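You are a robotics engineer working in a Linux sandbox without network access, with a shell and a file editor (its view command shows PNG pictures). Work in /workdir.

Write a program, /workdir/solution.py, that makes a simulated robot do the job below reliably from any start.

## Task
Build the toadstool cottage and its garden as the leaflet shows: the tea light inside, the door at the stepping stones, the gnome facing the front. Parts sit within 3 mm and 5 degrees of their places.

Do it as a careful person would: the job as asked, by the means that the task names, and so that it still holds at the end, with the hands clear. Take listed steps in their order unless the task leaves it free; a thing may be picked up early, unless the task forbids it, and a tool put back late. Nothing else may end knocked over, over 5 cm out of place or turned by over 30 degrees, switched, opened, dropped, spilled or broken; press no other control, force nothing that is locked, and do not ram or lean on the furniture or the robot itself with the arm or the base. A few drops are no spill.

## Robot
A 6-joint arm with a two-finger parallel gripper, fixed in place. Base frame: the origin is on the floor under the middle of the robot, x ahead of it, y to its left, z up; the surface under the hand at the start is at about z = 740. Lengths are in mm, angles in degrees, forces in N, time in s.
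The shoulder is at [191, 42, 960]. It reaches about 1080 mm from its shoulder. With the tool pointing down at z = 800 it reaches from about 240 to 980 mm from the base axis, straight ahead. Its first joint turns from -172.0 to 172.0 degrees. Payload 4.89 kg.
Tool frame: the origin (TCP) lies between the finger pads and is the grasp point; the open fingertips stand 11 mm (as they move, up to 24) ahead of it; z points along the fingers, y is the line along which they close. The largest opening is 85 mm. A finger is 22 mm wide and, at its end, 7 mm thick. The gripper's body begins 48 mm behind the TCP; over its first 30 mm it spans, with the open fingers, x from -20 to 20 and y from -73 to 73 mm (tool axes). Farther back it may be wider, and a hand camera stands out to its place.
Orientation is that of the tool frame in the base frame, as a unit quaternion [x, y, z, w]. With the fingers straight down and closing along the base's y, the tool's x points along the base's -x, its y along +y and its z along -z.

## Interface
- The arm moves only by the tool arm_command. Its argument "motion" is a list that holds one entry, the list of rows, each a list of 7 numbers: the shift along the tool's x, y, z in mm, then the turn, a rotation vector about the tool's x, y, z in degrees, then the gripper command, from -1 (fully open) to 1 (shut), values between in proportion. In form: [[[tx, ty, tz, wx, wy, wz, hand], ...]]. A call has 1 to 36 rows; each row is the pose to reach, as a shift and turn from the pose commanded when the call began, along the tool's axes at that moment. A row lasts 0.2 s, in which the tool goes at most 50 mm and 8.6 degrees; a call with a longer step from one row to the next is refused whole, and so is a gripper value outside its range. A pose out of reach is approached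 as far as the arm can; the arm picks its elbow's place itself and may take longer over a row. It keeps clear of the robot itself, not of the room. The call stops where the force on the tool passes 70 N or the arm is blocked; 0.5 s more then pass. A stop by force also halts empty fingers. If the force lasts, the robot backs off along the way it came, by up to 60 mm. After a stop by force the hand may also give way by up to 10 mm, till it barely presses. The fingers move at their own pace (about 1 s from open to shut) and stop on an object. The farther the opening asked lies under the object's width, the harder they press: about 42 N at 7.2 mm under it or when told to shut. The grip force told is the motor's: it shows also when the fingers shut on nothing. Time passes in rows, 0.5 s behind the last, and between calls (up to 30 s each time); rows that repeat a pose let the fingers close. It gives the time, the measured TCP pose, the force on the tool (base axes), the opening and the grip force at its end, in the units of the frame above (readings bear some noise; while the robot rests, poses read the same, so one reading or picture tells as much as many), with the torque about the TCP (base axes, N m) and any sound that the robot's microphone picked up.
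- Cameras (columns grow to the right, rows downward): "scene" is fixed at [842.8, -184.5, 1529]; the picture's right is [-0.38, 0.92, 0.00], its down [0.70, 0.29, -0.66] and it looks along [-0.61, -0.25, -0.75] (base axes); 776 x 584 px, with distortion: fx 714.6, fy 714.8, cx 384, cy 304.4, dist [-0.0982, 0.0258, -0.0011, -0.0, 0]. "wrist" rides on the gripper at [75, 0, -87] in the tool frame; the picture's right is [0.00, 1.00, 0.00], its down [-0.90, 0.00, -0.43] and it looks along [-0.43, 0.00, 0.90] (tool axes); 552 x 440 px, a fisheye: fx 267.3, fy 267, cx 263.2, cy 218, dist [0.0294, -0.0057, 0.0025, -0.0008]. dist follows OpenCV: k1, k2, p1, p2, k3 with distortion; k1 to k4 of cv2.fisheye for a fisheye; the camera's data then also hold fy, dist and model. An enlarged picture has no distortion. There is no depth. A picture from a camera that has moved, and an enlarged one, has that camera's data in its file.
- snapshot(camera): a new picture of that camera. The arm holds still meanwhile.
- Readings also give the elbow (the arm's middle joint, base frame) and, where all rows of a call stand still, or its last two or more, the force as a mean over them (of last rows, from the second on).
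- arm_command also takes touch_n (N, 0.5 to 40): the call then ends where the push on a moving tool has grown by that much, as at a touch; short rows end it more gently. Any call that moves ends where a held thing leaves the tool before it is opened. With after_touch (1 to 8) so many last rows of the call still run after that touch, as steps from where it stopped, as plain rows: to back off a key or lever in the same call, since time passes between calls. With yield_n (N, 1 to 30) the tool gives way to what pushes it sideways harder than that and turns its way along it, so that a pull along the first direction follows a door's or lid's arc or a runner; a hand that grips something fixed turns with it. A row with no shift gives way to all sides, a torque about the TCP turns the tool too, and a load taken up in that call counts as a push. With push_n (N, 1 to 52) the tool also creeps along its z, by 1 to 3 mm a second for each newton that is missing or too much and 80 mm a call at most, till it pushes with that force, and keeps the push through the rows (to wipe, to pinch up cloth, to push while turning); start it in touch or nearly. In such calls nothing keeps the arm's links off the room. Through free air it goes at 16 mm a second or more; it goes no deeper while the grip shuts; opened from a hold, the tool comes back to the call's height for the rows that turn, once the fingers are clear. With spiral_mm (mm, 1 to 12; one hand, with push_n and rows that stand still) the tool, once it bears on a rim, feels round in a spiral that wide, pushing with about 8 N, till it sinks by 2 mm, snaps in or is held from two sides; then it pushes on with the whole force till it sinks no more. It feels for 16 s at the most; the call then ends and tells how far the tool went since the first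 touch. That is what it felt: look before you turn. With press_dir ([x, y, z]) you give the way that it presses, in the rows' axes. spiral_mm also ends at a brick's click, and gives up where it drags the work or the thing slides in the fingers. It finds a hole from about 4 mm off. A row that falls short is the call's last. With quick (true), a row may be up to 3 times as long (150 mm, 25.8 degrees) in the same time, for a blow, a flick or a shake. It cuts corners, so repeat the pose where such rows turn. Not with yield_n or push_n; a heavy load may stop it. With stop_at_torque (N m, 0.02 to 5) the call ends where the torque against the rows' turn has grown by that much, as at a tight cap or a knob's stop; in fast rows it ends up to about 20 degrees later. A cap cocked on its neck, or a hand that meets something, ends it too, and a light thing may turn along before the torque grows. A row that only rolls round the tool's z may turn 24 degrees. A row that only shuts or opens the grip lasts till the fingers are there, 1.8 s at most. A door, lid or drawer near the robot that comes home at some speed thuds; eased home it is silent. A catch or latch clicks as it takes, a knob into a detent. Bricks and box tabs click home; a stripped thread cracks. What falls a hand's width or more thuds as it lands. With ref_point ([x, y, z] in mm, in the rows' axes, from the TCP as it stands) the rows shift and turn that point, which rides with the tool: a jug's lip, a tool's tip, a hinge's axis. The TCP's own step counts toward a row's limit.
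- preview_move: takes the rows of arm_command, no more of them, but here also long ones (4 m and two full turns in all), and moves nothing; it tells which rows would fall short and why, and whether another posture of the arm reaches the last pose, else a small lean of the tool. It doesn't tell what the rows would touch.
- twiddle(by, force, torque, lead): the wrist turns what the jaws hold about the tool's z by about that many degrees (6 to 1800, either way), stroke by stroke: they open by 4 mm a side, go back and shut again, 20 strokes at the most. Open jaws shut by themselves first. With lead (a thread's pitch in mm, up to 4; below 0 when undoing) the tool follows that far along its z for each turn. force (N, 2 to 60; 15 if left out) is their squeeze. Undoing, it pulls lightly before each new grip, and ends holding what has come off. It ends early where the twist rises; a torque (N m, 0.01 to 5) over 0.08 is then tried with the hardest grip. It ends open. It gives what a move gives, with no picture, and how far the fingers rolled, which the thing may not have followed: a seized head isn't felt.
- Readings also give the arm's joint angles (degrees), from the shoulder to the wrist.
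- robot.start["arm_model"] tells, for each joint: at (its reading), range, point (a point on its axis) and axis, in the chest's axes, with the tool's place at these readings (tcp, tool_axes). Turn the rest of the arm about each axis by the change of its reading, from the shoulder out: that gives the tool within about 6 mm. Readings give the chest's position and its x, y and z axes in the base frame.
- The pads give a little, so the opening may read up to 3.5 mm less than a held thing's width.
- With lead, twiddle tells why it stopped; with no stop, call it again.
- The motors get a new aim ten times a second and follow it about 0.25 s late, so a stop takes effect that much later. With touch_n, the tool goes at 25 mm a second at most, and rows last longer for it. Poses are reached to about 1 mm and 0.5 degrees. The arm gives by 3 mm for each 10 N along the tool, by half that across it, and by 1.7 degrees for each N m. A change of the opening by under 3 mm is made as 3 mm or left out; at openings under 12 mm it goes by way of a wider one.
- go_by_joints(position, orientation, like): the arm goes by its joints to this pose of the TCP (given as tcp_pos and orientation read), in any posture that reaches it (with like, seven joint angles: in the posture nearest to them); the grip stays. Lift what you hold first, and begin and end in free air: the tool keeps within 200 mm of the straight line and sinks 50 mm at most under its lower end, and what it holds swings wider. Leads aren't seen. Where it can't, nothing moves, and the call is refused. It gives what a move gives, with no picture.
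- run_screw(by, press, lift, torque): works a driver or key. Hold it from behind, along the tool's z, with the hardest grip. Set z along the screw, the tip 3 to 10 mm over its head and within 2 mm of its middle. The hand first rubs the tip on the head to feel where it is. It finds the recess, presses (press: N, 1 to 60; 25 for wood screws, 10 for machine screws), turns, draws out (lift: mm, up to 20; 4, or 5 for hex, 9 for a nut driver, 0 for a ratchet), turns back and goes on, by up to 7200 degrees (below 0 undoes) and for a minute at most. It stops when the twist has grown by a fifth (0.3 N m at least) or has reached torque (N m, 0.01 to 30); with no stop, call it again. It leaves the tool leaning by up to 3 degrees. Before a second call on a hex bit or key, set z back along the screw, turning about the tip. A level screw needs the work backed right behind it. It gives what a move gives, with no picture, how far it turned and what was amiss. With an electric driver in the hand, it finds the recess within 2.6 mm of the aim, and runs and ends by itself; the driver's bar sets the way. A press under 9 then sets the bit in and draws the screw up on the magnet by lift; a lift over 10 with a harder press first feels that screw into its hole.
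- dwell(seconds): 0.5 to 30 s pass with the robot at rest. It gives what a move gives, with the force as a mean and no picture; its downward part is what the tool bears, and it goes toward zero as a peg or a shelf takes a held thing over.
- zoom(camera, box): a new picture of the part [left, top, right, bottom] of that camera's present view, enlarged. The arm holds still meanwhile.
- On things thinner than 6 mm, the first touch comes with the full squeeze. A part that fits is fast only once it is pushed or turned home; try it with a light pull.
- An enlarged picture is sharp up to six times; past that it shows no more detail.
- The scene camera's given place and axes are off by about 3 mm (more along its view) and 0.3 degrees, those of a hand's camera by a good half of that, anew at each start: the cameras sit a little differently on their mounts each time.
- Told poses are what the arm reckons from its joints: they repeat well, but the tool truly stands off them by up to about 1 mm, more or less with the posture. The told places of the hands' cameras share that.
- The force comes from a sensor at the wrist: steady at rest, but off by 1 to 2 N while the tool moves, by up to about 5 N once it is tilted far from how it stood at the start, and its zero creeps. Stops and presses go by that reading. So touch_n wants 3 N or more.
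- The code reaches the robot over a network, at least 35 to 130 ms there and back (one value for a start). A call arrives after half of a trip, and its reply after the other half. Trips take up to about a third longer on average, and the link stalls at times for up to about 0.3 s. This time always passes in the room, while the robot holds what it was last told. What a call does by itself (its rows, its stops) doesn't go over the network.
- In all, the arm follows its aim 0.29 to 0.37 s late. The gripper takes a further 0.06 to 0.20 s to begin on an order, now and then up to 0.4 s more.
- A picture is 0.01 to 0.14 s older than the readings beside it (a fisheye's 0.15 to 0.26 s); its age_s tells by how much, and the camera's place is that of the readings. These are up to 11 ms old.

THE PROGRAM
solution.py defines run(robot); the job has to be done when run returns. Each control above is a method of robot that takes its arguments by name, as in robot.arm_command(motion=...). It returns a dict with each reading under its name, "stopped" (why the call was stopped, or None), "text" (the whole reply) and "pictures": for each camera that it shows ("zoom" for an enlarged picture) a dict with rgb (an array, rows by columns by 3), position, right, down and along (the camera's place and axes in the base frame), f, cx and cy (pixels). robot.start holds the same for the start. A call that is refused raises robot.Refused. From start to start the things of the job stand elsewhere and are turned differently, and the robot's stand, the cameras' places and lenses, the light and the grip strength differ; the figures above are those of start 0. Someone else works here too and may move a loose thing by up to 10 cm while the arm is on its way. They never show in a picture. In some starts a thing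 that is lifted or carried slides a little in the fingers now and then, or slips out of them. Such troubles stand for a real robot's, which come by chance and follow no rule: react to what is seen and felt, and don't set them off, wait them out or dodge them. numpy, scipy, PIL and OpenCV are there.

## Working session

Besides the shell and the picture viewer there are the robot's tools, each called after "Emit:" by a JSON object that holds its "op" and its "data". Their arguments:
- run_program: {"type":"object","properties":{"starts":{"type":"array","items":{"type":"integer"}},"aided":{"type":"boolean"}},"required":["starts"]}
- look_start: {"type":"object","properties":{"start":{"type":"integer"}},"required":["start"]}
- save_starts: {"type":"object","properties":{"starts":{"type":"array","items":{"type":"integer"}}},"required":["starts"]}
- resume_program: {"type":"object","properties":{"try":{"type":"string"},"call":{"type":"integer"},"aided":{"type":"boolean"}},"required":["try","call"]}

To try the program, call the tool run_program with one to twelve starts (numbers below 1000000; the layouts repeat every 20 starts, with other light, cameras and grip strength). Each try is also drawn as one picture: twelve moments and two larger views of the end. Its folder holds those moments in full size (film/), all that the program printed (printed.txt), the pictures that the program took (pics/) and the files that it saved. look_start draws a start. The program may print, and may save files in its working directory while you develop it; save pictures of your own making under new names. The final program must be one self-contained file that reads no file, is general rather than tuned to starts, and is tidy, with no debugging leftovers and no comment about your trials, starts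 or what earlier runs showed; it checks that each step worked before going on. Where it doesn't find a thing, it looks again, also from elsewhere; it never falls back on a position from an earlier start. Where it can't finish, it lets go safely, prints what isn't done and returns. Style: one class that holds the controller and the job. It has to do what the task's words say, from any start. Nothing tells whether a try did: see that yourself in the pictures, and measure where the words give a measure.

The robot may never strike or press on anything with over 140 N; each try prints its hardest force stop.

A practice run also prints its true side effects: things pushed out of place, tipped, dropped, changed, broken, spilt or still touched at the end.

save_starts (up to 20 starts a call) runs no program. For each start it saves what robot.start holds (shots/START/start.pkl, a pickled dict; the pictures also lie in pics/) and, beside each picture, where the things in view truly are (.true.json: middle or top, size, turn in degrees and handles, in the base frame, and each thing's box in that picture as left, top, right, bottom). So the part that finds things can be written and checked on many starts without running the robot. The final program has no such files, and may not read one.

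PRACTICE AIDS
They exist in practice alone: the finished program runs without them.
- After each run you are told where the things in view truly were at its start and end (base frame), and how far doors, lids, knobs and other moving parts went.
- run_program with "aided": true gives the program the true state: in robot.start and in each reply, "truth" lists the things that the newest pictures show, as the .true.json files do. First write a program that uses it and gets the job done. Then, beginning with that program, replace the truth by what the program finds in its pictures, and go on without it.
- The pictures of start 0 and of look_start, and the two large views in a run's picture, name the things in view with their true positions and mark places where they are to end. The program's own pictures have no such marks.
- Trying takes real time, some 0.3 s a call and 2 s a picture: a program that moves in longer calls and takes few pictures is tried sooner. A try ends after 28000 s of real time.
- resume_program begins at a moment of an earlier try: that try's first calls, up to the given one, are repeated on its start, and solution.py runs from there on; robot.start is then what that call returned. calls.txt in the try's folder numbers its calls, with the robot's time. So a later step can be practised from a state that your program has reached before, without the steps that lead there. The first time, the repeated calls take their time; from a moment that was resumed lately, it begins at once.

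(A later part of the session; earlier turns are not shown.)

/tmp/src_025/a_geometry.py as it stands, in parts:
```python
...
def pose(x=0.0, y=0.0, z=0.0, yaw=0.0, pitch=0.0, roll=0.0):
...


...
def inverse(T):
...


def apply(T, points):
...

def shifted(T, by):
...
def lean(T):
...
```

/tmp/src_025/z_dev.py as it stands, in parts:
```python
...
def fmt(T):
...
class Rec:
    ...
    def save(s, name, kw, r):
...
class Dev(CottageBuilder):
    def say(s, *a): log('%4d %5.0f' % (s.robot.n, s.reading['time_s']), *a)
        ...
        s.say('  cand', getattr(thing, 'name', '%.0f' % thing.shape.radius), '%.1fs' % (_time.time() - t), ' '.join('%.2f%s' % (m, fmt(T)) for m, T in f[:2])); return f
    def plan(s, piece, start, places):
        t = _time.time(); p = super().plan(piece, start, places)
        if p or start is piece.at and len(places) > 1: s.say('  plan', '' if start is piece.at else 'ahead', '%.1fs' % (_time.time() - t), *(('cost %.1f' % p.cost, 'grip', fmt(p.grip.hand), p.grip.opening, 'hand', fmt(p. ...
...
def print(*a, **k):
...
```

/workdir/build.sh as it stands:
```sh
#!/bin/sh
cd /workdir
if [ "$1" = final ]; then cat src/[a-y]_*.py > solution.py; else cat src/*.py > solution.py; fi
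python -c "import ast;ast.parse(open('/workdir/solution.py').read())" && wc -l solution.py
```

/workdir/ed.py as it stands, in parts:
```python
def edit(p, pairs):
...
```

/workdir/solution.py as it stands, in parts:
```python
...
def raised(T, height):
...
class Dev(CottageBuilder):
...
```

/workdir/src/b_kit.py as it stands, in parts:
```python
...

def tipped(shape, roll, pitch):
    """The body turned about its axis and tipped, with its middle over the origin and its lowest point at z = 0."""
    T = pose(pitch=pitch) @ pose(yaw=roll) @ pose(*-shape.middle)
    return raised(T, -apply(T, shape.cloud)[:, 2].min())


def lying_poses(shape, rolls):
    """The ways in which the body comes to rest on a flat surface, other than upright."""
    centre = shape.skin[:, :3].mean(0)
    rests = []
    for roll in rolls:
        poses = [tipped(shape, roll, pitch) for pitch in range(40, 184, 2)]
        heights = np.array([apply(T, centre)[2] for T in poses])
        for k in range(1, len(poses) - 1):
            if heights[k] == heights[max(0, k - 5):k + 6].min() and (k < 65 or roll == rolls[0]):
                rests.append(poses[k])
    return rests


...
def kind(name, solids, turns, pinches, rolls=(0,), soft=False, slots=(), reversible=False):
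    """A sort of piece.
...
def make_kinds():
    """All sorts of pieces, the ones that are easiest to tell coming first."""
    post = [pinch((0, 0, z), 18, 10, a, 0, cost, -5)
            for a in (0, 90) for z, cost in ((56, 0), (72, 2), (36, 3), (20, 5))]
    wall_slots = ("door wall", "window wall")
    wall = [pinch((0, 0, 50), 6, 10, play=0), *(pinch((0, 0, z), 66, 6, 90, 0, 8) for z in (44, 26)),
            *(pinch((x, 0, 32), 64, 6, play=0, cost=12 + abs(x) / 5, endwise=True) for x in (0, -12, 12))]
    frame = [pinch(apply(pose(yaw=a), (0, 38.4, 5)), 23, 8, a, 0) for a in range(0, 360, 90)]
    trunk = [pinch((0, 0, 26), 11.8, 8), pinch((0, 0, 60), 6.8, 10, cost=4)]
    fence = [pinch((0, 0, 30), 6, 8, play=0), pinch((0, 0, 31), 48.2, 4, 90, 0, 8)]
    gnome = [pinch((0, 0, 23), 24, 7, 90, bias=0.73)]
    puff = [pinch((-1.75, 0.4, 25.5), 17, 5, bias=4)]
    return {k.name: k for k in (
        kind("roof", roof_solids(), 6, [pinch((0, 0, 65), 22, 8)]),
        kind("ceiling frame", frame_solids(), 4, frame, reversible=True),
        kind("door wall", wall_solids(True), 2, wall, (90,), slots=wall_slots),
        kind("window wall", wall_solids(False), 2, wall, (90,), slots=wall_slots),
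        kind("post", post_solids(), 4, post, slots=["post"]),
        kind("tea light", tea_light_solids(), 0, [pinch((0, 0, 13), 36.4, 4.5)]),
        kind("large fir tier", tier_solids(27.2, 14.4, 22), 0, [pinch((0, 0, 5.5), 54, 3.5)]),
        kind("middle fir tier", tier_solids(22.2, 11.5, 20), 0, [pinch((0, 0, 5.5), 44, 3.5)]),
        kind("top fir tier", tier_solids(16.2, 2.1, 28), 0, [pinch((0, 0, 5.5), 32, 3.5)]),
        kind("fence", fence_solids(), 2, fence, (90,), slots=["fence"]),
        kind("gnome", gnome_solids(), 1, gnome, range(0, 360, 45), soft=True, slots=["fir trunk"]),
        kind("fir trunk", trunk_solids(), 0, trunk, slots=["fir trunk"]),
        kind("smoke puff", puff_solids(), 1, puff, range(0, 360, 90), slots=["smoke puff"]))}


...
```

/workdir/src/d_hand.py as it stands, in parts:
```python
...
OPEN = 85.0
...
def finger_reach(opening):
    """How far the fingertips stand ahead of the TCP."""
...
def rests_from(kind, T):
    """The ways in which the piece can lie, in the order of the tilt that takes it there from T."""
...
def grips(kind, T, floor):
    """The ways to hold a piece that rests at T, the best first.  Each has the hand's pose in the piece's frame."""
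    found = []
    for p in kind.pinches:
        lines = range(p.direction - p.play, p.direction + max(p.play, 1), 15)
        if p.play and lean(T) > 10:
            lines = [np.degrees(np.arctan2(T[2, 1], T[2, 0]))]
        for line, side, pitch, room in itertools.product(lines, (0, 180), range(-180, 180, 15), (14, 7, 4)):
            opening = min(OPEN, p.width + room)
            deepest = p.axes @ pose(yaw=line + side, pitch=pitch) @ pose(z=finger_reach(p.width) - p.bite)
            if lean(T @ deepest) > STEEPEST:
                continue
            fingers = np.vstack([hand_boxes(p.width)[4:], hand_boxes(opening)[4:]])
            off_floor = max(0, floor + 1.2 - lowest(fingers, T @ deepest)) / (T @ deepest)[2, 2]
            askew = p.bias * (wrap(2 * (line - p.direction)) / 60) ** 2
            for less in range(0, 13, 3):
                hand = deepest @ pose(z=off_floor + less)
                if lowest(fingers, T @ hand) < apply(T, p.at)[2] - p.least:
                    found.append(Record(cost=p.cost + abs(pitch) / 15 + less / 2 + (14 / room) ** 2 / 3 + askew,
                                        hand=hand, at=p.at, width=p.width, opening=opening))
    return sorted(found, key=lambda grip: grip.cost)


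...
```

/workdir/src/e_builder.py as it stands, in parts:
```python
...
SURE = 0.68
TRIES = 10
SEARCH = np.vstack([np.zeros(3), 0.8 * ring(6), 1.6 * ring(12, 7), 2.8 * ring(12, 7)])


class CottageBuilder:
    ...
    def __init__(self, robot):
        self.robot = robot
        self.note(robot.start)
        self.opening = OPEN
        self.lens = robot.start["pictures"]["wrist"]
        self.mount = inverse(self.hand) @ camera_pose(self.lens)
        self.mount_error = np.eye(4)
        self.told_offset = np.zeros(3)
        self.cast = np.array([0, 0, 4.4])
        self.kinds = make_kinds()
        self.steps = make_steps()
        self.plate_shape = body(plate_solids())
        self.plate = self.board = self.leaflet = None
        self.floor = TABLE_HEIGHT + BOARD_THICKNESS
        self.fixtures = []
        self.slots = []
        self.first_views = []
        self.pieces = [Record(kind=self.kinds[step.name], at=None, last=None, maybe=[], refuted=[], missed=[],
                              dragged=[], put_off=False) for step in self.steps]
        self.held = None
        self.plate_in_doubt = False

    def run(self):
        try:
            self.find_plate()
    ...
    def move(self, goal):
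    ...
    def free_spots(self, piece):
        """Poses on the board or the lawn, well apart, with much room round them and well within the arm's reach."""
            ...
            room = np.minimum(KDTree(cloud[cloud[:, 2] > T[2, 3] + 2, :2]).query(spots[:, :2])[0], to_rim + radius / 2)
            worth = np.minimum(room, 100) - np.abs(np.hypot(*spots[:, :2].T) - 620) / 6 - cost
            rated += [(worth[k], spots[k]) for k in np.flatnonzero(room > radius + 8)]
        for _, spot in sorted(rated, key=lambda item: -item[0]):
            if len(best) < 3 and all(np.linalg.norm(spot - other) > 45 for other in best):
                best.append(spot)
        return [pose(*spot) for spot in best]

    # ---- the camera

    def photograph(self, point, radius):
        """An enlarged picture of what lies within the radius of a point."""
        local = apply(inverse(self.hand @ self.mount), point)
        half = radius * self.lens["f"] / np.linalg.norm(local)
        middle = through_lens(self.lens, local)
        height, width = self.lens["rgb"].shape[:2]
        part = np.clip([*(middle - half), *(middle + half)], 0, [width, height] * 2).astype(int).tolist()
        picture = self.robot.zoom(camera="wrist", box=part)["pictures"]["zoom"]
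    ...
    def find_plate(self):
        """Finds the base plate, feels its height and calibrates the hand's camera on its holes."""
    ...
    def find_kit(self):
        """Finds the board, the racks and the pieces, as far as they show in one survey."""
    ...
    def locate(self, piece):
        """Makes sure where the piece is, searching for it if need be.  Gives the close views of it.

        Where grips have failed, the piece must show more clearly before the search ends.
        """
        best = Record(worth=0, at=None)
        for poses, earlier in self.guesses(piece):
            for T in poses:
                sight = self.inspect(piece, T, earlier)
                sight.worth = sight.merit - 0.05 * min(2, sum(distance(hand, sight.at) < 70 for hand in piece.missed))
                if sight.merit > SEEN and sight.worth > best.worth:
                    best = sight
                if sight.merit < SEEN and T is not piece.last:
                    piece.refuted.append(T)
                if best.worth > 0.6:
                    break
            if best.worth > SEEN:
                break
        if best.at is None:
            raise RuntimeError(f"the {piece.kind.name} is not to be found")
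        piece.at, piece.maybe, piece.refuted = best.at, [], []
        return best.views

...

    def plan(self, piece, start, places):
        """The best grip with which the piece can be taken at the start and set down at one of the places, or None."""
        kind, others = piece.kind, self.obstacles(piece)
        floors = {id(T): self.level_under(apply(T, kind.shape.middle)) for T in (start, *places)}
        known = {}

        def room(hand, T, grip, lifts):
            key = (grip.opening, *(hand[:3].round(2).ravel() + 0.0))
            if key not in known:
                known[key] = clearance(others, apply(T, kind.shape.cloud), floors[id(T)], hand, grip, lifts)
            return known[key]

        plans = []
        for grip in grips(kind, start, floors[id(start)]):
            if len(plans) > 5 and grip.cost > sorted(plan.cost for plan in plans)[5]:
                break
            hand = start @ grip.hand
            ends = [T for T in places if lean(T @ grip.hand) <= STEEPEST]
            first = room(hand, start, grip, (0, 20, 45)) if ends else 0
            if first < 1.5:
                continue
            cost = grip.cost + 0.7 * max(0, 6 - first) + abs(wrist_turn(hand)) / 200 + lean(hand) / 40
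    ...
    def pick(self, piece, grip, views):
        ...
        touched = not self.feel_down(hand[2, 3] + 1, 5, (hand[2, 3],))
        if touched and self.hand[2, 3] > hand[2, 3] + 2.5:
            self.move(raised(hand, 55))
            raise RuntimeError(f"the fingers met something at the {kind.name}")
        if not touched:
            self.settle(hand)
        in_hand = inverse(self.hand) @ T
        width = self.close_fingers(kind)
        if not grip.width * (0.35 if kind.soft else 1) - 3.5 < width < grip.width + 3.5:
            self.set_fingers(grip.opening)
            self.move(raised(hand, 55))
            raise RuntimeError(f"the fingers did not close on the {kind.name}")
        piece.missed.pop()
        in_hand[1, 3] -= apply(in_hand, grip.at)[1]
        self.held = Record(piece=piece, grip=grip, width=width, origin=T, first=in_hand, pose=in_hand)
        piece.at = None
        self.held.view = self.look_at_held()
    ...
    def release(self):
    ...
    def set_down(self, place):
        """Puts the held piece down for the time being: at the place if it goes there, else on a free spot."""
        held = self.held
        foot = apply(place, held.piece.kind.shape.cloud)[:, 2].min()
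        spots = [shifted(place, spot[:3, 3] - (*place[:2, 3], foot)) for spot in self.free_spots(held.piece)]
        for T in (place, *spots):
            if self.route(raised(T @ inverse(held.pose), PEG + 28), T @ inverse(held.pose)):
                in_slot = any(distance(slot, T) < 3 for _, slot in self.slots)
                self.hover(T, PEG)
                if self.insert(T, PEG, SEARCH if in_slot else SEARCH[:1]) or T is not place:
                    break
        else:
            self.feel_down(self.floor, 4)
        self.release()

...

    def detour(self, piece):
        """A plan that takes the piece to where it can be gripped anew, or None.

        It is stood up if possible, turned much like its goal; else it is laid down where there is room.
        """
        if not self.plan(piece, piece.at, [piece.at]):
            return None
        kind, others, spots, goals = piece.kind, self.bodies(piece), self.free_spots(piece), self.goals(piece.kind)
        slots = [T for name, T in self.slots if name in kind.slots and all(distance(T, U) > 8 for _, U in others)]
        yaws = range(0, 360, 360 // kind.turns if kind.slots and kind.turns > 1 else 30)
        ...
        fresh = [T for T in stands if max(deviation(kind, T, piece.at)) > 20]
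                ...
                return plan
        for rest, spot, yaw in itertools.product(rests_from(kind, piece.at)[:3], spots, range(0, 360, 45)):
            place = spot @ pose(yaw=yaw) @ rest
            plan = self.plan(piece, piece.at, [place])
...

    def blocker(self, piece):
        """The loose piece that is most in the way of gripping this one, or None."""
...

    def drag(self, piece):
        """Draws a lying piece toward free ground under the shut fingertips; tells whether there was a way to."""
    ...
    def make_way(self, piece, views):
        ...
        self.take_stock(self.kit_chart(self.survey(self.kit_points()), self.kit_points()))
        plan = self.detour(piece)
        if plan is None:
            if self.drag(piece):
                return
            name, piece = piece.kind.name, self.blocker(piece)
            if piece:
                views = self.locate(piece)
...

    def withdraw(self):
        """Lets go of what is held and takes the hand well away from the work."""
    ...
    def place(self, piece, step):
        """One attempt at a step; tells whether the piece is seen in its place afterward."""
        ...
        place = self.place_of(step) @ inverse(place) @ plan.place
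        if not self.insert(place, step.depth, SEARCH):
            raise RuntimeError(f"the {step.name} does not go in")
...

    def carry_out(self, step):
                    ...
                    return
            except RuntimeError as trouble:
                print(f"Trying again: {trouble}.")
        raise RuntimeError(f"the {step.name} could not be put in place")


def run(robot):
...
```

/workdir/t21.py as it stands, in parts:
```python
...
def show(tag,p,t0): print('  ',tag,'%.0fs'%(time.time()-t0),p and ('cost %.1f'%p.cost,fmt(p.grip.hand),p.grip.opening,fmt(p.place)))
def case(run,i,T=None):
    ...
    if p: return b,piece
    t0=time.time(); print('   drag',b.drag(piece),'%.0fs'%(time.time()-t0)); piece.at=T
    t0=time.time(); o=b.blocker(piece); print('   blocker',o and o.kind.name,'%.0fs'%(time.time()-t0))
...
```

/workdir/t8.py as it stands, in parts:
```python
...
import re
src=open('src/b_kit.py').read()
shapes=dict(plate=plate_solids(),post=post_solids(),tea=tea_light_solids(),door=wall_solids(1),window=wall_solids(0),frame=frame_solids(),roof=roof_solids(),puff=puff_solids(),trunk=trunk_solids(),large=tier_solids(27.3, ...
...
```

```bash
cd /workdir; ./build.sh final
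for r in 107 113 114; do echo == $r; grep -n "MAKE WAY smoke" -B3 -A6 runs/026_start$r/log.txt | grep -v "cand\|stop" | head -11 | cut -c1-150; done
```

```text
1949 solution.py
== 107
217-1087  1240   fit smoke puff [156, 157, 158] (454.0 -548.4 755.1|97.2 -7.3 -86.6) 0.61 moved [0.04 0.01 0.2 ] 
218-1087  1240   fit smoke puff [156, 157, 158] (399.3 -545.4 754.7|82.2 -45.5 82.2) 0.38 moved [-0.38  0.67  3.27] 
219:1087  1240   MAKE WAY smoke puff (453.9 -548.4 755.0|97.8 1.0 -86.2)
220-1128  1277   stock []
222-1134  1291   DRAG True [ 27.86 -13.79]
223-1141  1298   fit smoke puff [167] (471.3 -554.1 755.9|96.3 -28.1 -88.6) 0.26 moved [-10.45   8.09   0.85] 
224-1148  1305   fit smoke puff [167, 168] (457.8 -551.6 753.6|91.9 -32.7 -76.8) 0.46 moved [-13.58   2.53  -2.28] 
225-1155  1314   fit smoke puff [167, 168, 169] (454.1 -552.2 754.2|115.6 61.2 -71.9) 0.51 moved [-3.62 -0.64  0.58] 
--
228-1155  1314   fit smoke puff [167, 168, 169] (454.7 -552.2 755.1|97.4 -42.8 -87.2) 0.62 moved [0.1  0.26 0.84] 
229-1155  1314   fit smoke puff [167, 168, 169] (454.8 -552.1 755.2|98.8 -34.3 -88.6) 0.61 moved [-0.32 -1.3   6.66] 
== 113
352-1818  2199   fit smoke puff [262, 263, 264] (526.8 -578.8 756.4|48.9 -75.0 -89.3) 0.59 moved [-0.12 -0.01  0.68] 
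353-1818  2199   fit smoke puff [262, 263, 264] (526.7 -578.8 756.4|48.8 -76.3 -89.2) 0.59 moved [-0.12 -0.01  0.94] 
354:1818  2199   MAKE WAY smoke puff (526.7 -578.9 756.5|49.3 -81.9 -90.1)
355-1859  2244   stock []
357-1868  2259   DRAG True [27.58 -3.78]
358-1875  2265   fit smoke puff [273] (544.8 -590.8 756.4|-132.5 21.0 90.2) 0.15 moved [-9.41 -8.11 -0.11] 
--
366-1914  2306   fit smoke puff [278, 279, 280] (526.9 -579.2 755.8|46.2 -63.7 -88.4) 0.62 moved [-0.12 -0.21  0.86] 
367-1914  2306   fit smoke puff [278, 279, 280] (527.0 -579.2 755.8|47.1 -54.3 -88.8) 0.62 moved [-1.43 -2.75  4.65] 
368:1914  2306   MAKE WAY smoke puff (526.7 -579.1 756.0|48.0 -82.4 -90.9)
369-1955  2349   stock []
== 114
1271-5456  7017   fit smoke puff [672, 673, 674] (568.4 -478.4 755.1|-137.5 -23.0 90.1) 0.61 moved [ 0.03 -0.04  0.09] 
1272-5456  7017   fit smoke puff [672, 673, 674] (526.6 -444.6 749.9|-104.5 54.5 -70.0) 0.39 moved [3.42 1.47 6.01] 
1273:5456  7017   MAKE WAY smoke puff (568.4 -478.4 755.1|-137.5 -23.7 90.1)
1274-5497  7053   stock []
1276-5503  7066   DRAG True [-0.42 13.93]
1277-5510  7071   fit smoke puff [683] (567.7 -472.4 757.5|-138.7 -63.1 92.2) 0.62 moved [-0.25 -7.92  2.4 ] 
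1278-5517  7077   fit smoke puff [683, 684] (569.0 -475.1 754.4|-138.2 -53.5 91.5) 0.58 moved [ 1.33 -2.74 -3.09] 
1279-5524  7085   fit smoke puff [683, 684, 685] (568.9 -475.0 754.6|-137.6 -45.8 90.7) 0.59 moved [-0.18  0.13  0.16] 
1281-5524  7085   fit smoke puff [683, 684, 685] (568.9 -475.0 754.5|-137.3 -42.3 90.2) 0.59 moved [ 0.04 -0.03  0.39] 
1282-5524  7085   fit smoke puff [683, 684, 685] (526.9 -440.0 751.6|-119.2 16.6 -84.1) 0.39 moved [-0.18 -0.22 -0.1 ] 
1283:5524  7085   MAKE WAY smoke puff (568.9 -475.0 754.6|-137.6 -45.8 90.7)
```

```bash
cd /workdir; for a in "107 156 157 158" "113 262 263 264" "114 672 673 674"; do set -- $a; python ov.py 026_start$1 s260 $2 $3 $4 >/dev/null 2>&1; cp pics/a.png /tmp/b$1.png; done; python - <<'EOF'
from PIL import Image
L=[Image.open('/tmp/b%d.png'%k) for k in (107,113,114)]
im=Image.new('RGB',(L[0].width,sum(i.height for i in L)))
y=0
for i in L: im.paste(i,(0,y)); y+=i.height
im.save('/workdir/pics/a.png')
EOF
```

```text
(no output)
```

View /workdir/pics/a.png

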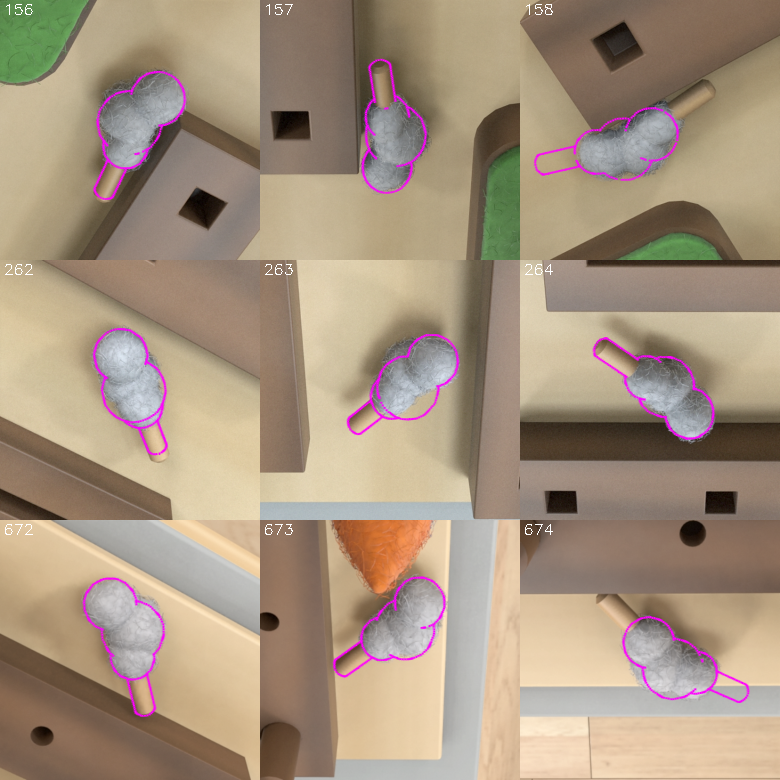

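```bash
cd /workdir; awk '/STEP window wall/{c++} c>=1' runs/026_start114/log.txt | grep -v "cand \|  stop\|stock \[\]\|fingers [0-9]\|plan  [0-9.]*s NONE" | awk '/fit /{l=$0;next} {if(l)print l; l=""; print}' | head -75 | sed 's/moved \[.*//; s/window wall/ww/g' | cut -c1-135
```

```text
 792   998 STEP ww cpu 283
 804  1007   fit ww [116, 117] (544.3 -700.3 749.2|-0.4 0.0 0.0) 0.68 
 806  1007   plan  1.2s cost 0.7 grip (0.0 0.0 64.0|0.0 0.0 0.0) 20 hand (373.7 -753.6 829.2|1.1 0.0 0.0)
 811  1012   fit ww [116, 117, 118] (544.4 -700.0 749.2|0.1 0.0 0.0) 0.72 
 823  1030 DROP ww (401.4 -744.8 860.2|0.7 0.1 -0.2)
!!! Trying again: the ww slipped in the fingers.
 909  1144   fit ww [129, 130] (377.4 -703.0 765.3|-135.5 0.0 0.0) 0.37 
 909  1144   MAKE WAY ww (393.4 -739.4 765.9|-133.3 0.3 45.2)
 956  1209   DRAG True [  0.28 -27.86]
 973  1228   fit ww [139, 140, 141] (399.8 -746.9 766.1|45.9 -0.4 -53.3) 0.76 
 973  1228   MAKE WAY ww (399.8 -746.9 766.1|45.9 -0.4 -53.3)
1022  1274   DRAG True [ -3.43 -27.58]
1039  1291   fit ww [150, 151, 152] (353.6 -746.0 770.7|136.6 -10.4 91.2) 0.47 
1039  1291   MAKE WAY ww (398.2 -745.5 764.5|-134.0 -0.4 50.1)
1082  1348   DRAG False [0. 0.]
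1084  1348   plan  8.9s cost 30.6 grip (-35.1 35.1 32.0|45.0 0.0 -90.0) 78 hand (421.3 -718.6 811.7|-101.3 -33.2 -50.0)
1090  1348   plan  7.4s cost 29.1 grip (-35.1 35.1 32.0|-135.0 -0.0 90.0) 78 hand (218.8 -565.6 784.6|-90.0 45.0 0.0)
1092  1348   plan ahead 1.2s cost 13.2 grip (0.0 15.6 59.6|-90.0 -45.0 0.0) 80 hand (544.6 -760.7 808.8|-90.0 -45.0 0.0)
1092  1348   BLOCKER ww
1104  1377   fit ww [161, 162] (544.7 -738.2 749.2|-0.9 0.0 0.0) 0.77 
1106  1377   plan  0.8s cost 0.7 grip (0.0 0.0 64.0|0.0 0.0 0.0) 20 hand (544.7 -738.2 813.2|-0.9 0.0 0.0)
1108  1377   plan  0.7s cost 0.7 grip (0.0 0.0 64.0|0.0 0.0 0.0) 20 hand (544.6 -700.3 813.2|0.0 0.0 0.0)
1113  1385   fit ww [161, 162, 163] (544.8 -738.2 749.2|0.4 0.0 0.0) 0.78 
1131  1406   hover [165] 6.0 (-0.0 0.0 -0.0|0.0 -0.0 -0.1) 
1138  1418   seated tries 0 (-0.3 -0.0 1.1|-0.1 -0.1 -0.0)
1158  1438   fit ww [166, 167, 168] (399.5 -746.5 766.0|-134.0 0.0 53.1) 0.78 
1158  1438   MAKE WAY ww (399.5 -746.5 766.0|-134.0 0.0 53.1)
1203  1467   plan  9.3s cost 37.1 grip (-33.2 36.7 32.0|30.0 0.0 -90.0) 78 hand (419.9 -720.2 814.6|-114.9 -23.5 -40.9)
1210  1467   plan  9.1s cost 35.7 grip (-33.2 36.7 32.0|-150.0 0.0 90.0) 78 hand (250.4 -708.6 805.2|-90.0 30.0 0.0)
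1215  1467   plan  10.1s cost 36.8 grip (-33.2 36.7 32.0|-150.0 0.0 90.0) 78 hand (283.6 -675.5 805.2|0.0 30.0 0.0)
1217  1467   plan  9.9s cost 35.0 grip (-33.2 36.7 32.0|30.0 0.0 -90.0) 78 hand (250.4 -642.3 805.2|-90.0 -30.0 -0.0)
1223  1467   plan  8.7s cost 33.1 grip (-35.2 35.2 32.0|-135.0 -0.0 90.0) 78 hand (225.6 -650.6 803.7|135.0 45.0 0.0)
1229  1467   plan  8.1s cost 32.8 grip (-35.2 35.2 32.0|-135.0 -0.0 90.0) 78 hand (215.3 -675.5 803.7|180.0 45.0 0.0)
1235  1467   plan  10.1s cost 32.6 grip (-35.2 35.2 32.0|-135.0 -0.0 90.0) 78 hand (225.6 -700.3 803.7|-135.0 45.0 0.0)
1240  1467   plan  11.8s cost 37.2 grip (-33.2 36.7 32.0|30.0 0.0 -90.0) 78 hand (284.9 -701.8 805.2|-135.0 -30.0 -0.0)
1246  1467   plan  10.6s cost 33.2 grip (-35.2 35.2 32.0|-135.0 -0.0 90.0) 78 hand (236.6 -700.4 803.7|135.0 45.0 0.0)
1252  1467   plan  8.8s cost 32.8 grip (-35.2 35.2 32.0|-135.0 -0.0 90.0) 78 hand (226.3 -725.3 803.7|180.0 45.0 0.0)
1258  1467   plan  9.5s cost 32.6 grip (-35.2 35.2 32.0|-135.0 -0.0 90.0) 78 hand (236.6 -750.1 803.7|-135.0 45.0 0.0)
1260  1467   plan  12.4s cost 35.1 grip (-33.2 36.7 32.0|30.0 0.0 -90.0) 78 hand (59.8 -807.9 786.2|-90.0 -30.0 -0.0)
1263  1467   plan ahead 1.7s cost 12.2 grip (0.0 14.4 69.0|-90.0 -30.0 0.0) 80 hand (544.6 -723.8 818.2|-90.0 -30.0 -0.0)
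1268  1601   fit ww [166, 167, 168, 177] (399.4 -746.4 766.2|-133.9 -0.0 53.1) 0.76 
!!! Trying again: the fingers did not close on the ww.
1297  1636   fit ww [178, 179, 180] (394.7 -746.0 765.6|-134.9 -0.1 53.1) 0.75 
1297  1636   MAKE WAY ww (394.7 -746.0 765.6|-134.9 -0.1 53.1)
1344  1681   DRAG True [  0.   -27.79]
1361  1698   fit ww [189, 190, 191] (349.4 -745.3 772.5|134.7 -30.1 91.6) 0.48 
1361  1698   MAKE WAY ww (394.1 -745.4 766.0|-135.4 0.1 52.1)
1403  1749   DRAG False [0. 0.]
1403  1749   BLOCKER None
!!! Trying again: there is no room to grip the ww.
1421  1775   fit ww [200, 201, 202] (394.7 -745.7 765.8|-135.0 0.1 53.1) 0.75 
1421  1775   MAKE WAY ww (394.7 -745.7 765.8|-135.0 0.1 53.1)
1462  1803   DRAG False [0. 0.]
1462  1803   BLOCKER None
!!! Trying again: there is no room to grip the ww.
1480  1829   fit ww [211, 212, 213] (394.7 -745.5 765.8|-135.0 0.1 52.9) 0.76 
1480  1829   MAKE WAY ww (394.7 -745.5 765.8|-135.0 0.1 52.9)
1521  1858   DRAG False [0. 0.]
1521  1858   BLOCKER None
!!! Trying again: there is no room to grip the ww.
1539  1884   fit ww [222, 223, 224] (394.4 -745.9 765.7|-135.2 0.0 52.9) 0.75 
1539  1884   MAKE WAY ww (394.4 -745.9 765.7|-135.2 0.0 52.9)
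1580  1914   DRAG False [0. 0.]
1580  1914   BLOCKER None
!!! Trying again: there is no room to grip the ww.
!!! GAVE UP ww
1580  1914 STEP ww cpu 670
1592  1935   fit ww [233, 234] (544.1 -700.6 749.2|-1.1 0.0 0.0) 0.74 
1594  1935   plan  1.2s cost 1.0 grip (0.0 0.0 64.0|0.0 0.0 0.0) 20 hand (411.2 -714.5 829.2|-89.3 0.0 0.0)
1599  1942   fit ww [233, 234, 235] (544.2 -700.3 749.2|0.1 0.0 0.0) 0.75 
1613  1961 DROP ww (544.2 -700.6 822.3|0.1 0.2 0.1)
!!! Trying again: the ww slipped in the fingers.
1659  1996   fit ww [241, 242] (544.4 -700.4 749.2|-0.4 0.0 0.0) 0.75 
1661  1996   plan  1.2s cost 1.1 grip (0.0 0.0 64.0|0.0 0.0 0.0) 20 hand (411.2 -714.5 829.2|-89.3 0.0 0.0)
1666  2003   fit ww [241, 242, 243] (544.5 -700.4 749.2|0.4 0.0 0.0) 0.74 
```

```bash
cd /workdir; python - <<'EOF'
from ed import edit
edit('d_hand.py',[
("""                                        hand=hand, at=p.at, width=p.width, opening=opening))
    return sorted(found, key=lambda grip: grip.cost)
""","""                                        hand=hand, at=p.at, width=p.width, opening=opening,
                                        narrowest=p.width * (0.35 if kind.soft else 1) - 3.5))
    return sorted(found, key=lambda grip: grip.cost)


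def rough_grips(kind, T, floor):
    \"\"\"Ways to take a fallen piece from straight above, by whatever of it lies between the fingers.

    The piece may turn as the fingers close, so these grips serve only to fetch it out of a tight spot.
    \"\"\"
    cloud, centre, found = apply(T, kind.shape.cloud), apply(T, kind.shape.skin[:, :3].mean(0)), []
    tips = max(floor + 1.5, centre[2] - 8)
    for yaw, aside, room in itertools.product(range(0, 360, 15), (0, -3, 3, -6, 6), (12, 5)):
        axes = pose(*centre[:2], tips, yaw) @ pose(x=aside)
        x, y, z = apply(inverse(axes), cloud).T
        span = y[(np.abs(x) < 12) & (z > -1)]
        if len(span) and np.ptp(span) + room <= OPEN:
            width = np.ptp(span)
            middle = inverse(T) @ axes @ pose(y=span.min() + width / 2)
            found.append(Record(cost=width / 8 + abs(aside) / 2 + 12 / room, hand=middle @ pose(z=finger_reach(0)),
                                at=apply(middle, (0, 0, 7)), width=width, opening=width + room, narrowest=4.5))
    return sorted(found, key=lambda grip: grip.cost)
""")])
edit('e_builder.py',[
("def plan(self, piece, start, places):","def plan(self, piece, start, places, ways=grips):"),
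("for grip in grips(kind, start, floors[id(start)]):","for grip in ways(kind, start, floors[id(start)]):"),
("if not grip.width * (0.35 if kind.soft else 1) - 3.5 < width < grip.width + 3.5:","if not grip.narrowest < width < grip.width + 3.5:"),
("""        foot = apply(place, held.piece.kind.shape.cloud)[:, 2].min()
        spots = [shifted(place, spot[:3, 3] - (*place[:2, 3], foot)) for spot in self.free_spots(held.piece)]
        for T in (place, *spots):
""","""        for T in (place, *self.put_aside(held.piece, place)):
"""),
("    # ---- the camera\n",'''    def put_aside(self, piece, T):
        """The pose T, shifted onto each of the free spots."""
        shape = piece.kind.shape
        foot = (*apply(T, shape.middle)[:2], apply(T, shape.cloud)[:, 2].min())
        return [shifted(T, spot[:3, 3] - foot) for spot in self.free_spots(piece)]

    # ---- the camera
'''),
("""        plan = self.detour(piece)
        if plan is None:
            if self.drag(piece):
""","""        plan = self.detour(piece)
        if plan is None and lean(piece.at) > 45:
            plan = self.plan(piece, piece.at, self.put_aside(piece, piece.at), rough_grips)
        if plan is None:
            if self.drag(piece):
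"""),
("        self.plate_in_doubt = False\n\n    def run","        self.plate_in_doubt = False\n        self.vain_searches = 0\n\n    def run"),
("""        if best.at is None:
            raise""","""        self.vain_searches = self.vain_searches + 1 if best.at is None else 0
        if best.at is None:
            raise"""),
("""            except RuntimeError as trouble:
                print(f"Trying again: {trouble}.")
""","""            except RuntimeError as trouble:
                if self.vain_searches == SEARCHES:
                    raise
                print(f"Trying again: {trouble}.")
"""),
("TRIES = 10\nSEARCH = ","TRIES = 10\nSEARCHES = 2\nOFFSETS = "),
("SEARCH if in_slot else SEARCH[:1]","OFFSETS if in_slot else OFFSETS[:1]"),
("step.depth, SEARCH)","step.depth, OFFSETS)"),
])
edit('z_dev.py',[("def plan(s, piece, start, places):\n        t = _time.time(); p = super().plan(piece, start, places)","def plan(s, piece, start, places, *w):\n        t = _time.time(); p = super().plan(piece, start, places, *w)\n        if w: s.say('  ROUGH', p and (p.grip.width, fmt(start @ p.grip.hand)))")])
edit('/workdir/t21.py',[("    t0=time.time(); print('   drag'","    t0=time.time(); p=b.plan(piece,T,b.put_aside(piece,T),rough_grips); show('rough',p,t0); print(p and (p.grip.width,fmt(T@p.grip.hand)))\n    if p: return b,piece\n    t0=time.time(); print('   drag'")])
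EOF
cat > t32.py <<'EOF'
from t21 import *
from multiprocessing import Pool
def j(a): case(*a); sys.stdout.flush()
with Pool(2) as P: P.map(j,[('026_start107',158,pose(453.9,-548.4,755.0,97.8,1.0,-86.2)),('026_start113',264,pose(526.7,-578.9,756.5,49.3,-81.9,-90.1)),('026_start114',674,pose(568.4,-478.4,755.1,-137.5,-23.7,90.1)),('026_start114',202,pose(394.7,-745.7,765.8,-135.0,0.1,53.1))],1)
EOF
timeout 200 python t32.py
```

```text
026_start107 smoke puff (453.9 -548.4 755.0|97.8 1.0 -86.2)
   direct 0s None
   detour 0s None
   rough 1s ('cost 9.3', '(-1.0 -16.1 23.1|177.4 -22.7 -85.9)', np.float64(52.47116910692944), '(160.4 -607.4 754.3|97.8 1.0 -86.2)')
(np.float64(40.47116910692944), '(432.2 -552.1 772.6|-105.0 0.0 0.0)')
026_start114 smoke puff (568.4 -478.4 755.1|-137.5 -23.7 90.1)
   direct 0s None
   detour 0s None
   rough 1s None
None
     drag from (553.3 -460.9 831.9|-54.5 0.0 0.0)
     by [ 0. 30.  0.]
   drag True 0s
   blocker None 0s
026_start113 smoke puff (526.7 -578.9 756.5|49.3 -81.9 -90.1)
   direct 0s None
   detour 12s None
   rough 1s ('cost 5.0', '(16.3 -3.4 24.4|-98.1 55.8 -90.0)', np.float64(36.501269050954306), '(105.7 -624.2 757.9|49.3 -81.9 -90.1)')
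(np.float64(24.501269050954306), '(507.5 -563.8 773.1|-75.0 0.0 0.0)')
026_start114 window wall (394.7 -745.7 765.8|-135.0 0.1 53.1)
   direct 1s None
   detour 21s ('cost 35.9', '(22.1 37.6 32.0|-15.0 -0.0 -90.0)', 78, '(273.1 -698.1 768.5|-135.0 0.0 90.0)')
```

```bash
cd /workdir; python - <<'EOF'
from ed import edit
edit('b_kit.py',[
(("def tipped(","def lying_poses"),'''def grounded(shape, T):
    """The pose T, shifted so that the body's middle is over the origin and its lowest point at z = 0."""
    return shifted(T, -np.r_[apply(T, shape.middle)[:2], apply(T, shape.cloud)[:, 2].min()])


def tipped(shape, roll, pitch):
    return grounded(shape, pose(pitch=pitch) @ pose(yaw=roll))


''')])
edit('e_builder.py',[
(("        shape = piece.kind.shape\n        foot = (","    # ---- the camera"),'''        return [spot @ grounded(piece.kind.shape, T) for spot in self.free_spots(piece)]

'''),
("    def detour(self, piece):","    def regrip(self, piece):"),
("""        for rest, spot, yaw in itertools.product(rests_from(kind, piece.at)[:3], spots, range(0, 360, 45)):
""","""        rests = [*rests_from(kind, piece.at)[:3], grounded(kind.shape, piece.at)]
        for rest, spot, yaw in itertools.product(rests, spots, range(0, 360, 45)):
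"""),
("    def blocker(self, piece):",'''    def detour(self, piece):
        """A plan to grip the piece anew or, failing that, to fetch it out of a tight spot anyhow; or None."""
        plan = self.regrip(piece)
        if plan is None and lean(piece.at) > 45:
            return self.plan(piece, piece.at, self.put_aside(piece, piece.at), rough_grips)
        return plan

    def blocker(self, piece):'''),
("""        if plan is None and lean(piece.at) > 45:
            plan = self.plan(piece, piece.at, self.put_aside(piece, piece.at), rough_grips)
""",""),
])
edit('/workdir/t21.py',[("    t0=time.time(); p=b.plan(piece,T,b.put_aside(piece,T),rough_grips); show('rough',p,t0); print(p and (p.grip.width,fmt(T@p.grip.hand)))\n    if p: return b,piece\n","")])
s=open('src/d_hand.py').read().replace("            width = np.ptp(span)\n","            width = float(np.ptp(span))\n"); open('src/d_hand.py','w').write(s)
EOF
sed -i "s/,('026_start114',202,.*53.1))\]/]/" t32.py; timeout 200 python t32.py
cat > x_rough.py <<'EOF'
def _run(s):
    s.find_plate(); s.find_kit()
    piece=next(p for p in s.pieces if p.kind.name=='smoke puff')
    for k in range(3):
        try:
            views=s.locate(piece)
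            if lean(piece.at)<45:
                plan=s.plan(piece,piece.at,[piece.at]); s.pick(piece,plan.grip,views); s.move(raised(s.hand,10)@pose(roll=12)); s.say('DROP'); s.release(); views=s.locate(piece)
            plan=s.plan(piece,piece.at,s.put_aside(piece,piece.at),lambda *a:[g for g in rough_grips(*a) if g.width>(0,27,36)[k]])
            if not plan: s.say('NO ROUGH'); continue
            s.pick(piece,plan.grip,views); s.set_down(plan.place); s.say('PUT',fmt(piece.at))
        except RuntimeError as e:
            print('trouble',e)
            if s.held: s.set_down(s.held.origin)
    s.locate(piece); s.withdraw()
Dev.run=_run
EOF
./build.sh; cat x_rough.py >> solution.py
```

```text
026_start107 smoke puff (453.9 -548.4 755.0|97.8 1.0 -86.2)
   direct 0s None
   detour 2s ('cost 9.3', '(-1.0 -16.1 23.1|177.4 -22.7 -85.9)', 52.47116910692944, '(160.4 -607.4 754.3|97.8 1.0 -86.2)')
026_start113 smoke puff (526.7 -578.9 756.5|49.3 -81.9 -90.1)
   direct 0s None
   detour 14s ('cost 19.2', '(14.7 -1.9 8.9|171.9 45.0 180.0)', 21, '(75.8 -664.3 757.9|49.3 -81.9 -90.1)')
026_start114 smoke puff (568.4 -478.4 755.1|-137.5 -23.7 90.1)
   direct 0s None
   detour 1s None
     drag from (553.3 -460.9 831.9|-54.5 0.0 0.0)
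     by [ 0. 30.  0.]
   drag True 0s
   blocker gnome 1s
   its detour 11s ('cost 5.5', '(0.0 0.0 42.6|-90.0 0.0 0.0)', 38, '(582.7 -484.8 749.2|31.4 0.0 0.0)')
2100 solution.py
```

Emit:
{"op": "run_program", "data": {"starts": [113,107]}}

```text
start 113: the program ran to its end; ended at 451 s after 345 calls; force stops 0; side effects: none; picture: runs/027_start113/film.png
truly, at the start (base frame, mm): grooved corner post middle [539.0, -524.0, 794.0], turned -180.0 degrees; grooved corner post middle [489.0, -524.0, 794.0], turned -180.0 degrees; grooved corner post middle [439.0, -524.0, 794.0], turned -180.0 degrees; grooved corner post middle [389.0, -525.0, 794.0], turned -180.0 degrees; battery tea light middle [320.0, -533.0, 764.0], turned -168.0 degrees; cream window wall middle [495.0, -650.0, 782.0], turned -180.0 degrees; cream window wall middle [495.0, -688.0, 782.0], turned -180.0 degrees; cream window wall middle [495.0, -726.0, 782.0], turned -180.0 degrees; brown door wall middle [495.0, -612.0, 782.0], turned -180.0 degrees; square ceiling frame middle [44.0, -491.0, 761.0], turned -180.0 degrees; red toadstool roof middle [52.0, -666.0, 784.0], turned -180.0 degrees; grey smoke puff middle [543.0, -561.0, 767.0], turned 23.0 degrees; fir trunk middle [539.0, -446.0, 791.0], turned -180.0 degrees; large fir tier middle [239.0, -513.0, 758.0], turned -180.0 degrees; middle fir tier middle [157.0, -513.0, 757.0], turned -180.0 degrees; top fir tier middle [226.0, -414.0, 761.0], turned 33.0 degrees
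truly, at the end (base frame, mm): grooved corner post middle [539.0, -524.0, 794.0], turned -180.0 degrees; grooved corner post middle [489.0, -524.0, 794.0], turned -180.0 degrees; grooved corner post middle [439.0, -524.0, 794.0], turned -180.0 degrees; grooved corner post middle [389.0, -525.0, 794.0], turned -180.0 degrees; battery tea light middle [320.0, -533.0, 764.0], turned -168.0 degrees; cream window wall middle [495.0, -650.0, 782.0], turned -180.0 degrees; cream window wall middle [495.0, -688.0, 782.0], turned -180.0 degrees; cream window wall middle [495.0, -726.0, 782.0], turned -180.0 degrees; brown door wall middle [495.0, -612.0, 782.0], turned -180.0 degrees; square ceiling frame middle [44.0, -491.0, 761.0], turned -180.0 degrees; red toadstool roof middle [52.0, -666.0, 784.0], turned -180.0 degrees; grey smoke puff middle [283.0, -657.0, 774.0], turned 40.0 degrees; fir trunk middle [539.0, -446.0, 791.0], turned -180.0 degrees; large fir tier middle [239.0, -513.0, 758.0], turned -180.0 degrees; middle fir tier middle [157.0, -513.0, 757.0], turned -180.0 degrees; top fir tier middle [226.0, -414.0, 761.0], turned 33.0 degrees

start 107: the program ran to its end; ended at 440 s after 358 calls; force stops 0; side effects: none; picture: runs/027_start107/film.png
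truly, at the start (base frame, mm): grooved corner post middle [589.0, -524.0, 794.0], turned -180.0 degrees; grooved corner post middle [539.0, -524.0, 794.0], turned -180.0 degrees; grooved corner post middle [489.0, -524.0, 794.0], turned -180.0 degrees; grooved corner post middle [439.0, -525.0, 794.0], turned -180.0 degrees; battery tea light middle [364.0, -517.0, 764.0], turned -180.0 degrees; cream window wall middle [545.0, -650.0, 782.0], turned -180.0 degrees; cream window wall middle [545.0, -688.0, 782.0], turned -180.0 degrees; cream window wall middle [545.0, -726.0, 782.0], turned -180.0 degrees; brown door wall middle [545.0, -612.0, 782.0], turned -180.0 degrees; square ceiling frame middle [94.0, -491.0, 761.0], turned -180.0 degrees; red toadstool roof middle [102.0, -666.0, 784.0], turned -180.0 degrees; grey smoke puff middle [462.0, -570.0, 767.0], turned 114.0 degrees; fir trunk middle [589.0, -446.0, 791.0], turned -180.0 degrees; large fir tier middle [278.0, -516.0, 758.0], turned -82.0 degrees; middle fir tier middle [207.0, -513.0, 757.0], turned -180.0 degrees; top fir tier middle [226.0, -423.0, 761.0], turned 104.0 degrees
truly, at the end (base frame, mm): grooved corner post middle [589.0, -524.0, 794.0], turned -180.0 degrees; grooved corner post middle [539.0, -524.0, 794.0], turned -180.0 degrees; grooved corner post middle [489.0, -524.0, 794.0], turned -180.0 degrees; grooved corner post middle [439.0, -525.0, 794.0], turned -180.0 degrees; battery tea light middle [364.0, -517.0, 764.0], turned -180.0 degrees; cream window wall middle [545.0, -650.0, 782.0], turned -180.0 degrees; cream window wall middle [545.0, -688.0, 782.0], turned -180.0 degrees; cream window wall middle [545.0, -726.0, 782.0], turned -180.0 degrees; brown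 door wall middle [545.0, -612.0, 782.0], turned -180.0 degrees; square ceiling frame middle [94.0, -491.0, 761.0], turned -180.0 degrees; red toadstool roof middle [102.0, -666.0, 784.0], turned -180.0 degrees; grey smoke puff middle [329.0, -653.0, 774.0], turned 93.0 degrees; fir trunk middle [589.0, -446.0, 791.0], turned -180.0 degrees; large fir tier middle [278.0, -516.0, 758.0], turned -82.0 degrees; middle fir tier middle [207.0, -513.0, 757.0], turned -180.0 degrees; top fir tier middle [226.0, -423.0, 761.0], turned 104.0 degrees
```

```bash
cd /workdir; for r in runs/027_*; do echo == $r; sed -n '/unseen/,$p' $r/log.txt | grep -v "cand \|plan  [0-9.]*s NONE" | awk '/fit /{l=$0;next} {if(l)print l; l=""; print} END{print l}' | sed 's/moved \[.*//; s/smoke puff//; s/np.float64//' | cut -c1-120 | grep -v " plan  "; done
```

```text
== runs/027_start107
  88    73 unseen []
 107   106   fit  [15, 16, 17] (450.6 -555.6 755.6|-172.8 -20.7 -31.8) 0.46 
 114   123   fit  [15, 16, 17, 18] (461.7 -570.1 747.0|-64.5 0.0 0.0) 0.62 
 123   138    fingers 0.0 16.7
 127   142 DROP
 190   213   fit  [27, 28, 29] (521.3 -567.5 754.2|-98.4 -9.2 86.1) 0.39 
 192   213   ROUGH (41.82255888476817, '(488.2 -564.3 772.8|-90.0 0.0 0.0)')
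 198   232   fit  [27, 28, 29, 30] (467.3 -569.8 756.1|-75.9 27.5 -88.2) 0.60 
 207   245    fingers 0.0 40.8
 217   254   SLID [31, 32] NONE
 217   254   hover [32] 40.8 (0.2 0.5 -0.3|-0.4 -0.7 1.3) 
 220   262    stop 4 to z 787.1 at [331.3, -653.1, 791.9] [0.3, 0.9, 0.7] 40.8 
 221   264    stop 8 to z 787.1 at [331.3, -653.2, 791.9] [0.3, 0.7, 0.9] 40.8 
 225   267   SLID [31, 33] NONE
 225   267   seated tries 1 (-0.8 -1.4 -0.1|-0.3 0.0 0.1)
 227   270 PUT (309.4 -658.0 775.1|-75.9 26.8 -88.1)
 248   289   fit  [34, 35, 36] (310.9 -657.6 773.9|-74.0 39.3 -85.9) 0.63 
 250   289   ROUGH (28.635703105944174, '(333.4 -652.8 791.8|-30.0 0.0 0.0)')
 257   308   fit  [34, 35, 36, 37] (310.9 -658.0 774.8|-75.7 6.3 -90.4) 0.65 
 264   320    fingers 0.0 22.1
 273   326   hover [39] 22.1 (0.2 0.1 -0.1|0.3 -0.0 0.3) 
 280   339    stop 4 to z 789.4 at [332.2, -652.9, 792.1] [-0.2, 0.9, 1.0] 22.1 
 280   339   seated tries 0 (0.1 0.3 -0.0|0.0 -0.2 0.0)
 282   342 PUT (309.7 -658.4 775.0|-75.3 0.5 -90.2)
 303   362   fit  [40, 41, 42] (358.7 -658.8 775.0|-103.7 -56.2 87.8) 0.39 
 305   362   ROUGH (37.86328206492442, '(325.5 -653.7 791.7|-60.0 0.0 0.0)')
 311   376   fit  [40, 41, 42, 43] (304.2 -654.0 774.7|-86.5 -7.1 -88.7) 0.66 
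 316   384    fingers 0.0 38.8
 325   391   hover [45] 38.8 (-0.2 0.1 0.3|0.2 0.1 0.4) 
 331   402    stop 4 to z 788.6 at [330.2, -654.2, 791.6] [0.5, 1.3, 1.4] 38.8 
 331   402   seated tries 0 (0.0 -0.0 0.1|-0.0 0.3 -0.0)
 333   405 PUT (309.1 -654.5 774.8|-86.5 -8.3 -88.7)
 355   428   fit  [46, 47, 48] (364.4 -659.0 773.0|-95.0 -65.4 80.7) 0.38 
== runs/027_start113
  88    78 unseen []
 108   116   fit  [15, 16, 17] (543.2 -560.4 747.8|-152.2 -0.7 0.5) 0.55 
 116   142   fit  [15, 16, 17, 18] (543.3 -560.0 747.4|-153.3 0.0 0.0) 0.55 
 121   152    fingers 0.0 17.0
 125   156 DROP
 179   217   fit  [27, 28] (545.0 -564.7 756.6|-98.1 66.1 86.4) 0.63 
 181   217   ROUGH (42.03335391206235, '(524.0 -562.9 773.2|-90.0 0.0 0.0)')
 188   239   fit  [27, 28, 29] (544.9 -564.7 756.8|-96.3 72.6 88.1) 0.63 
 197   253    fingers 0.0 41.1
 207   263   hover [31] 41.1 (0.9 -0.3 0.3|0.2 -2.5 -0.8) 
 214   276    stop 4 to z 789.1 at [280.3, -652.6, 792.3] [0.0, 0.3, 0.7] 41.1 
 214   276   seated tries 0 (-0.1 0.1 -0.5|-0.3 -0.2 0.1)
 216   279 PUT (301.7 -653.6 775.7|-97.6 71.3 87.0)
 235   296   fit  [32, 33, 34] (300.8 -653.4 775.2|-95.6 67.0 88.3) 0.63 
 237   296   ROUGH (28.139518186496304, '(276.6 -652.4 792.1|-45.0 0.0 0.0)')
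 243   313   fit  [32, 33, 34, 35] (300.9 -653.4 775.3|-95.5 69.9 88.4) 0.66 
 252   327    fingers 0.0 21.5
 261   334   hover [37] 21.5 (0.0 -0.1 -0.1|0.2 -0.2 -0.1) 
 267   346    stop 4 to z 789.4 at [276.9, -652.7, 792.2] [-0.3, 0.1, 1.1] 21.5 
 267   346   seated tries 0 (0.3 -0.1 0.1|0.3 -0.1 -0.3)
 269   349 PUT (301.0 -653.4 775.3|-96.1 65.4 87.8)
 290   370   fit  [38, 39, 40] (250.4 -639.3 777.3|71.5 84.7 93.5) 0.41 
 292   370   ROUGH (37.42006709579884, '(279.9 -650.3 792.1|-75.0 0.0 0.0)')
 298   383   fit  [38, 39, 40, 41] (300.4 -658.1 775.5|-109.4 72.5 88.7) 0.66 
 307   397    fingers 0.0 21.1
 315   402   hover [43] 21.1 (-0.1 -0.3 -0.5|0.0 -0.0 -0.0) 
 319   412    stop 4 to z 789.9 at [279.2, -651.1, 792.4] [-0.2, 0.2, 0.8] 21.1 
 319   412   seated tries 0 (0.6 0.0 -0.2|0.0 -0.0 -0.1)
 321   415 PUT (300.4 -658.5 775.3|-109.4 73.4 88.2)
 342   435   fit  [44, 45, 46] (296.4 -671.8 775.1|-142.7 66.5 88.9) 0.62 
```

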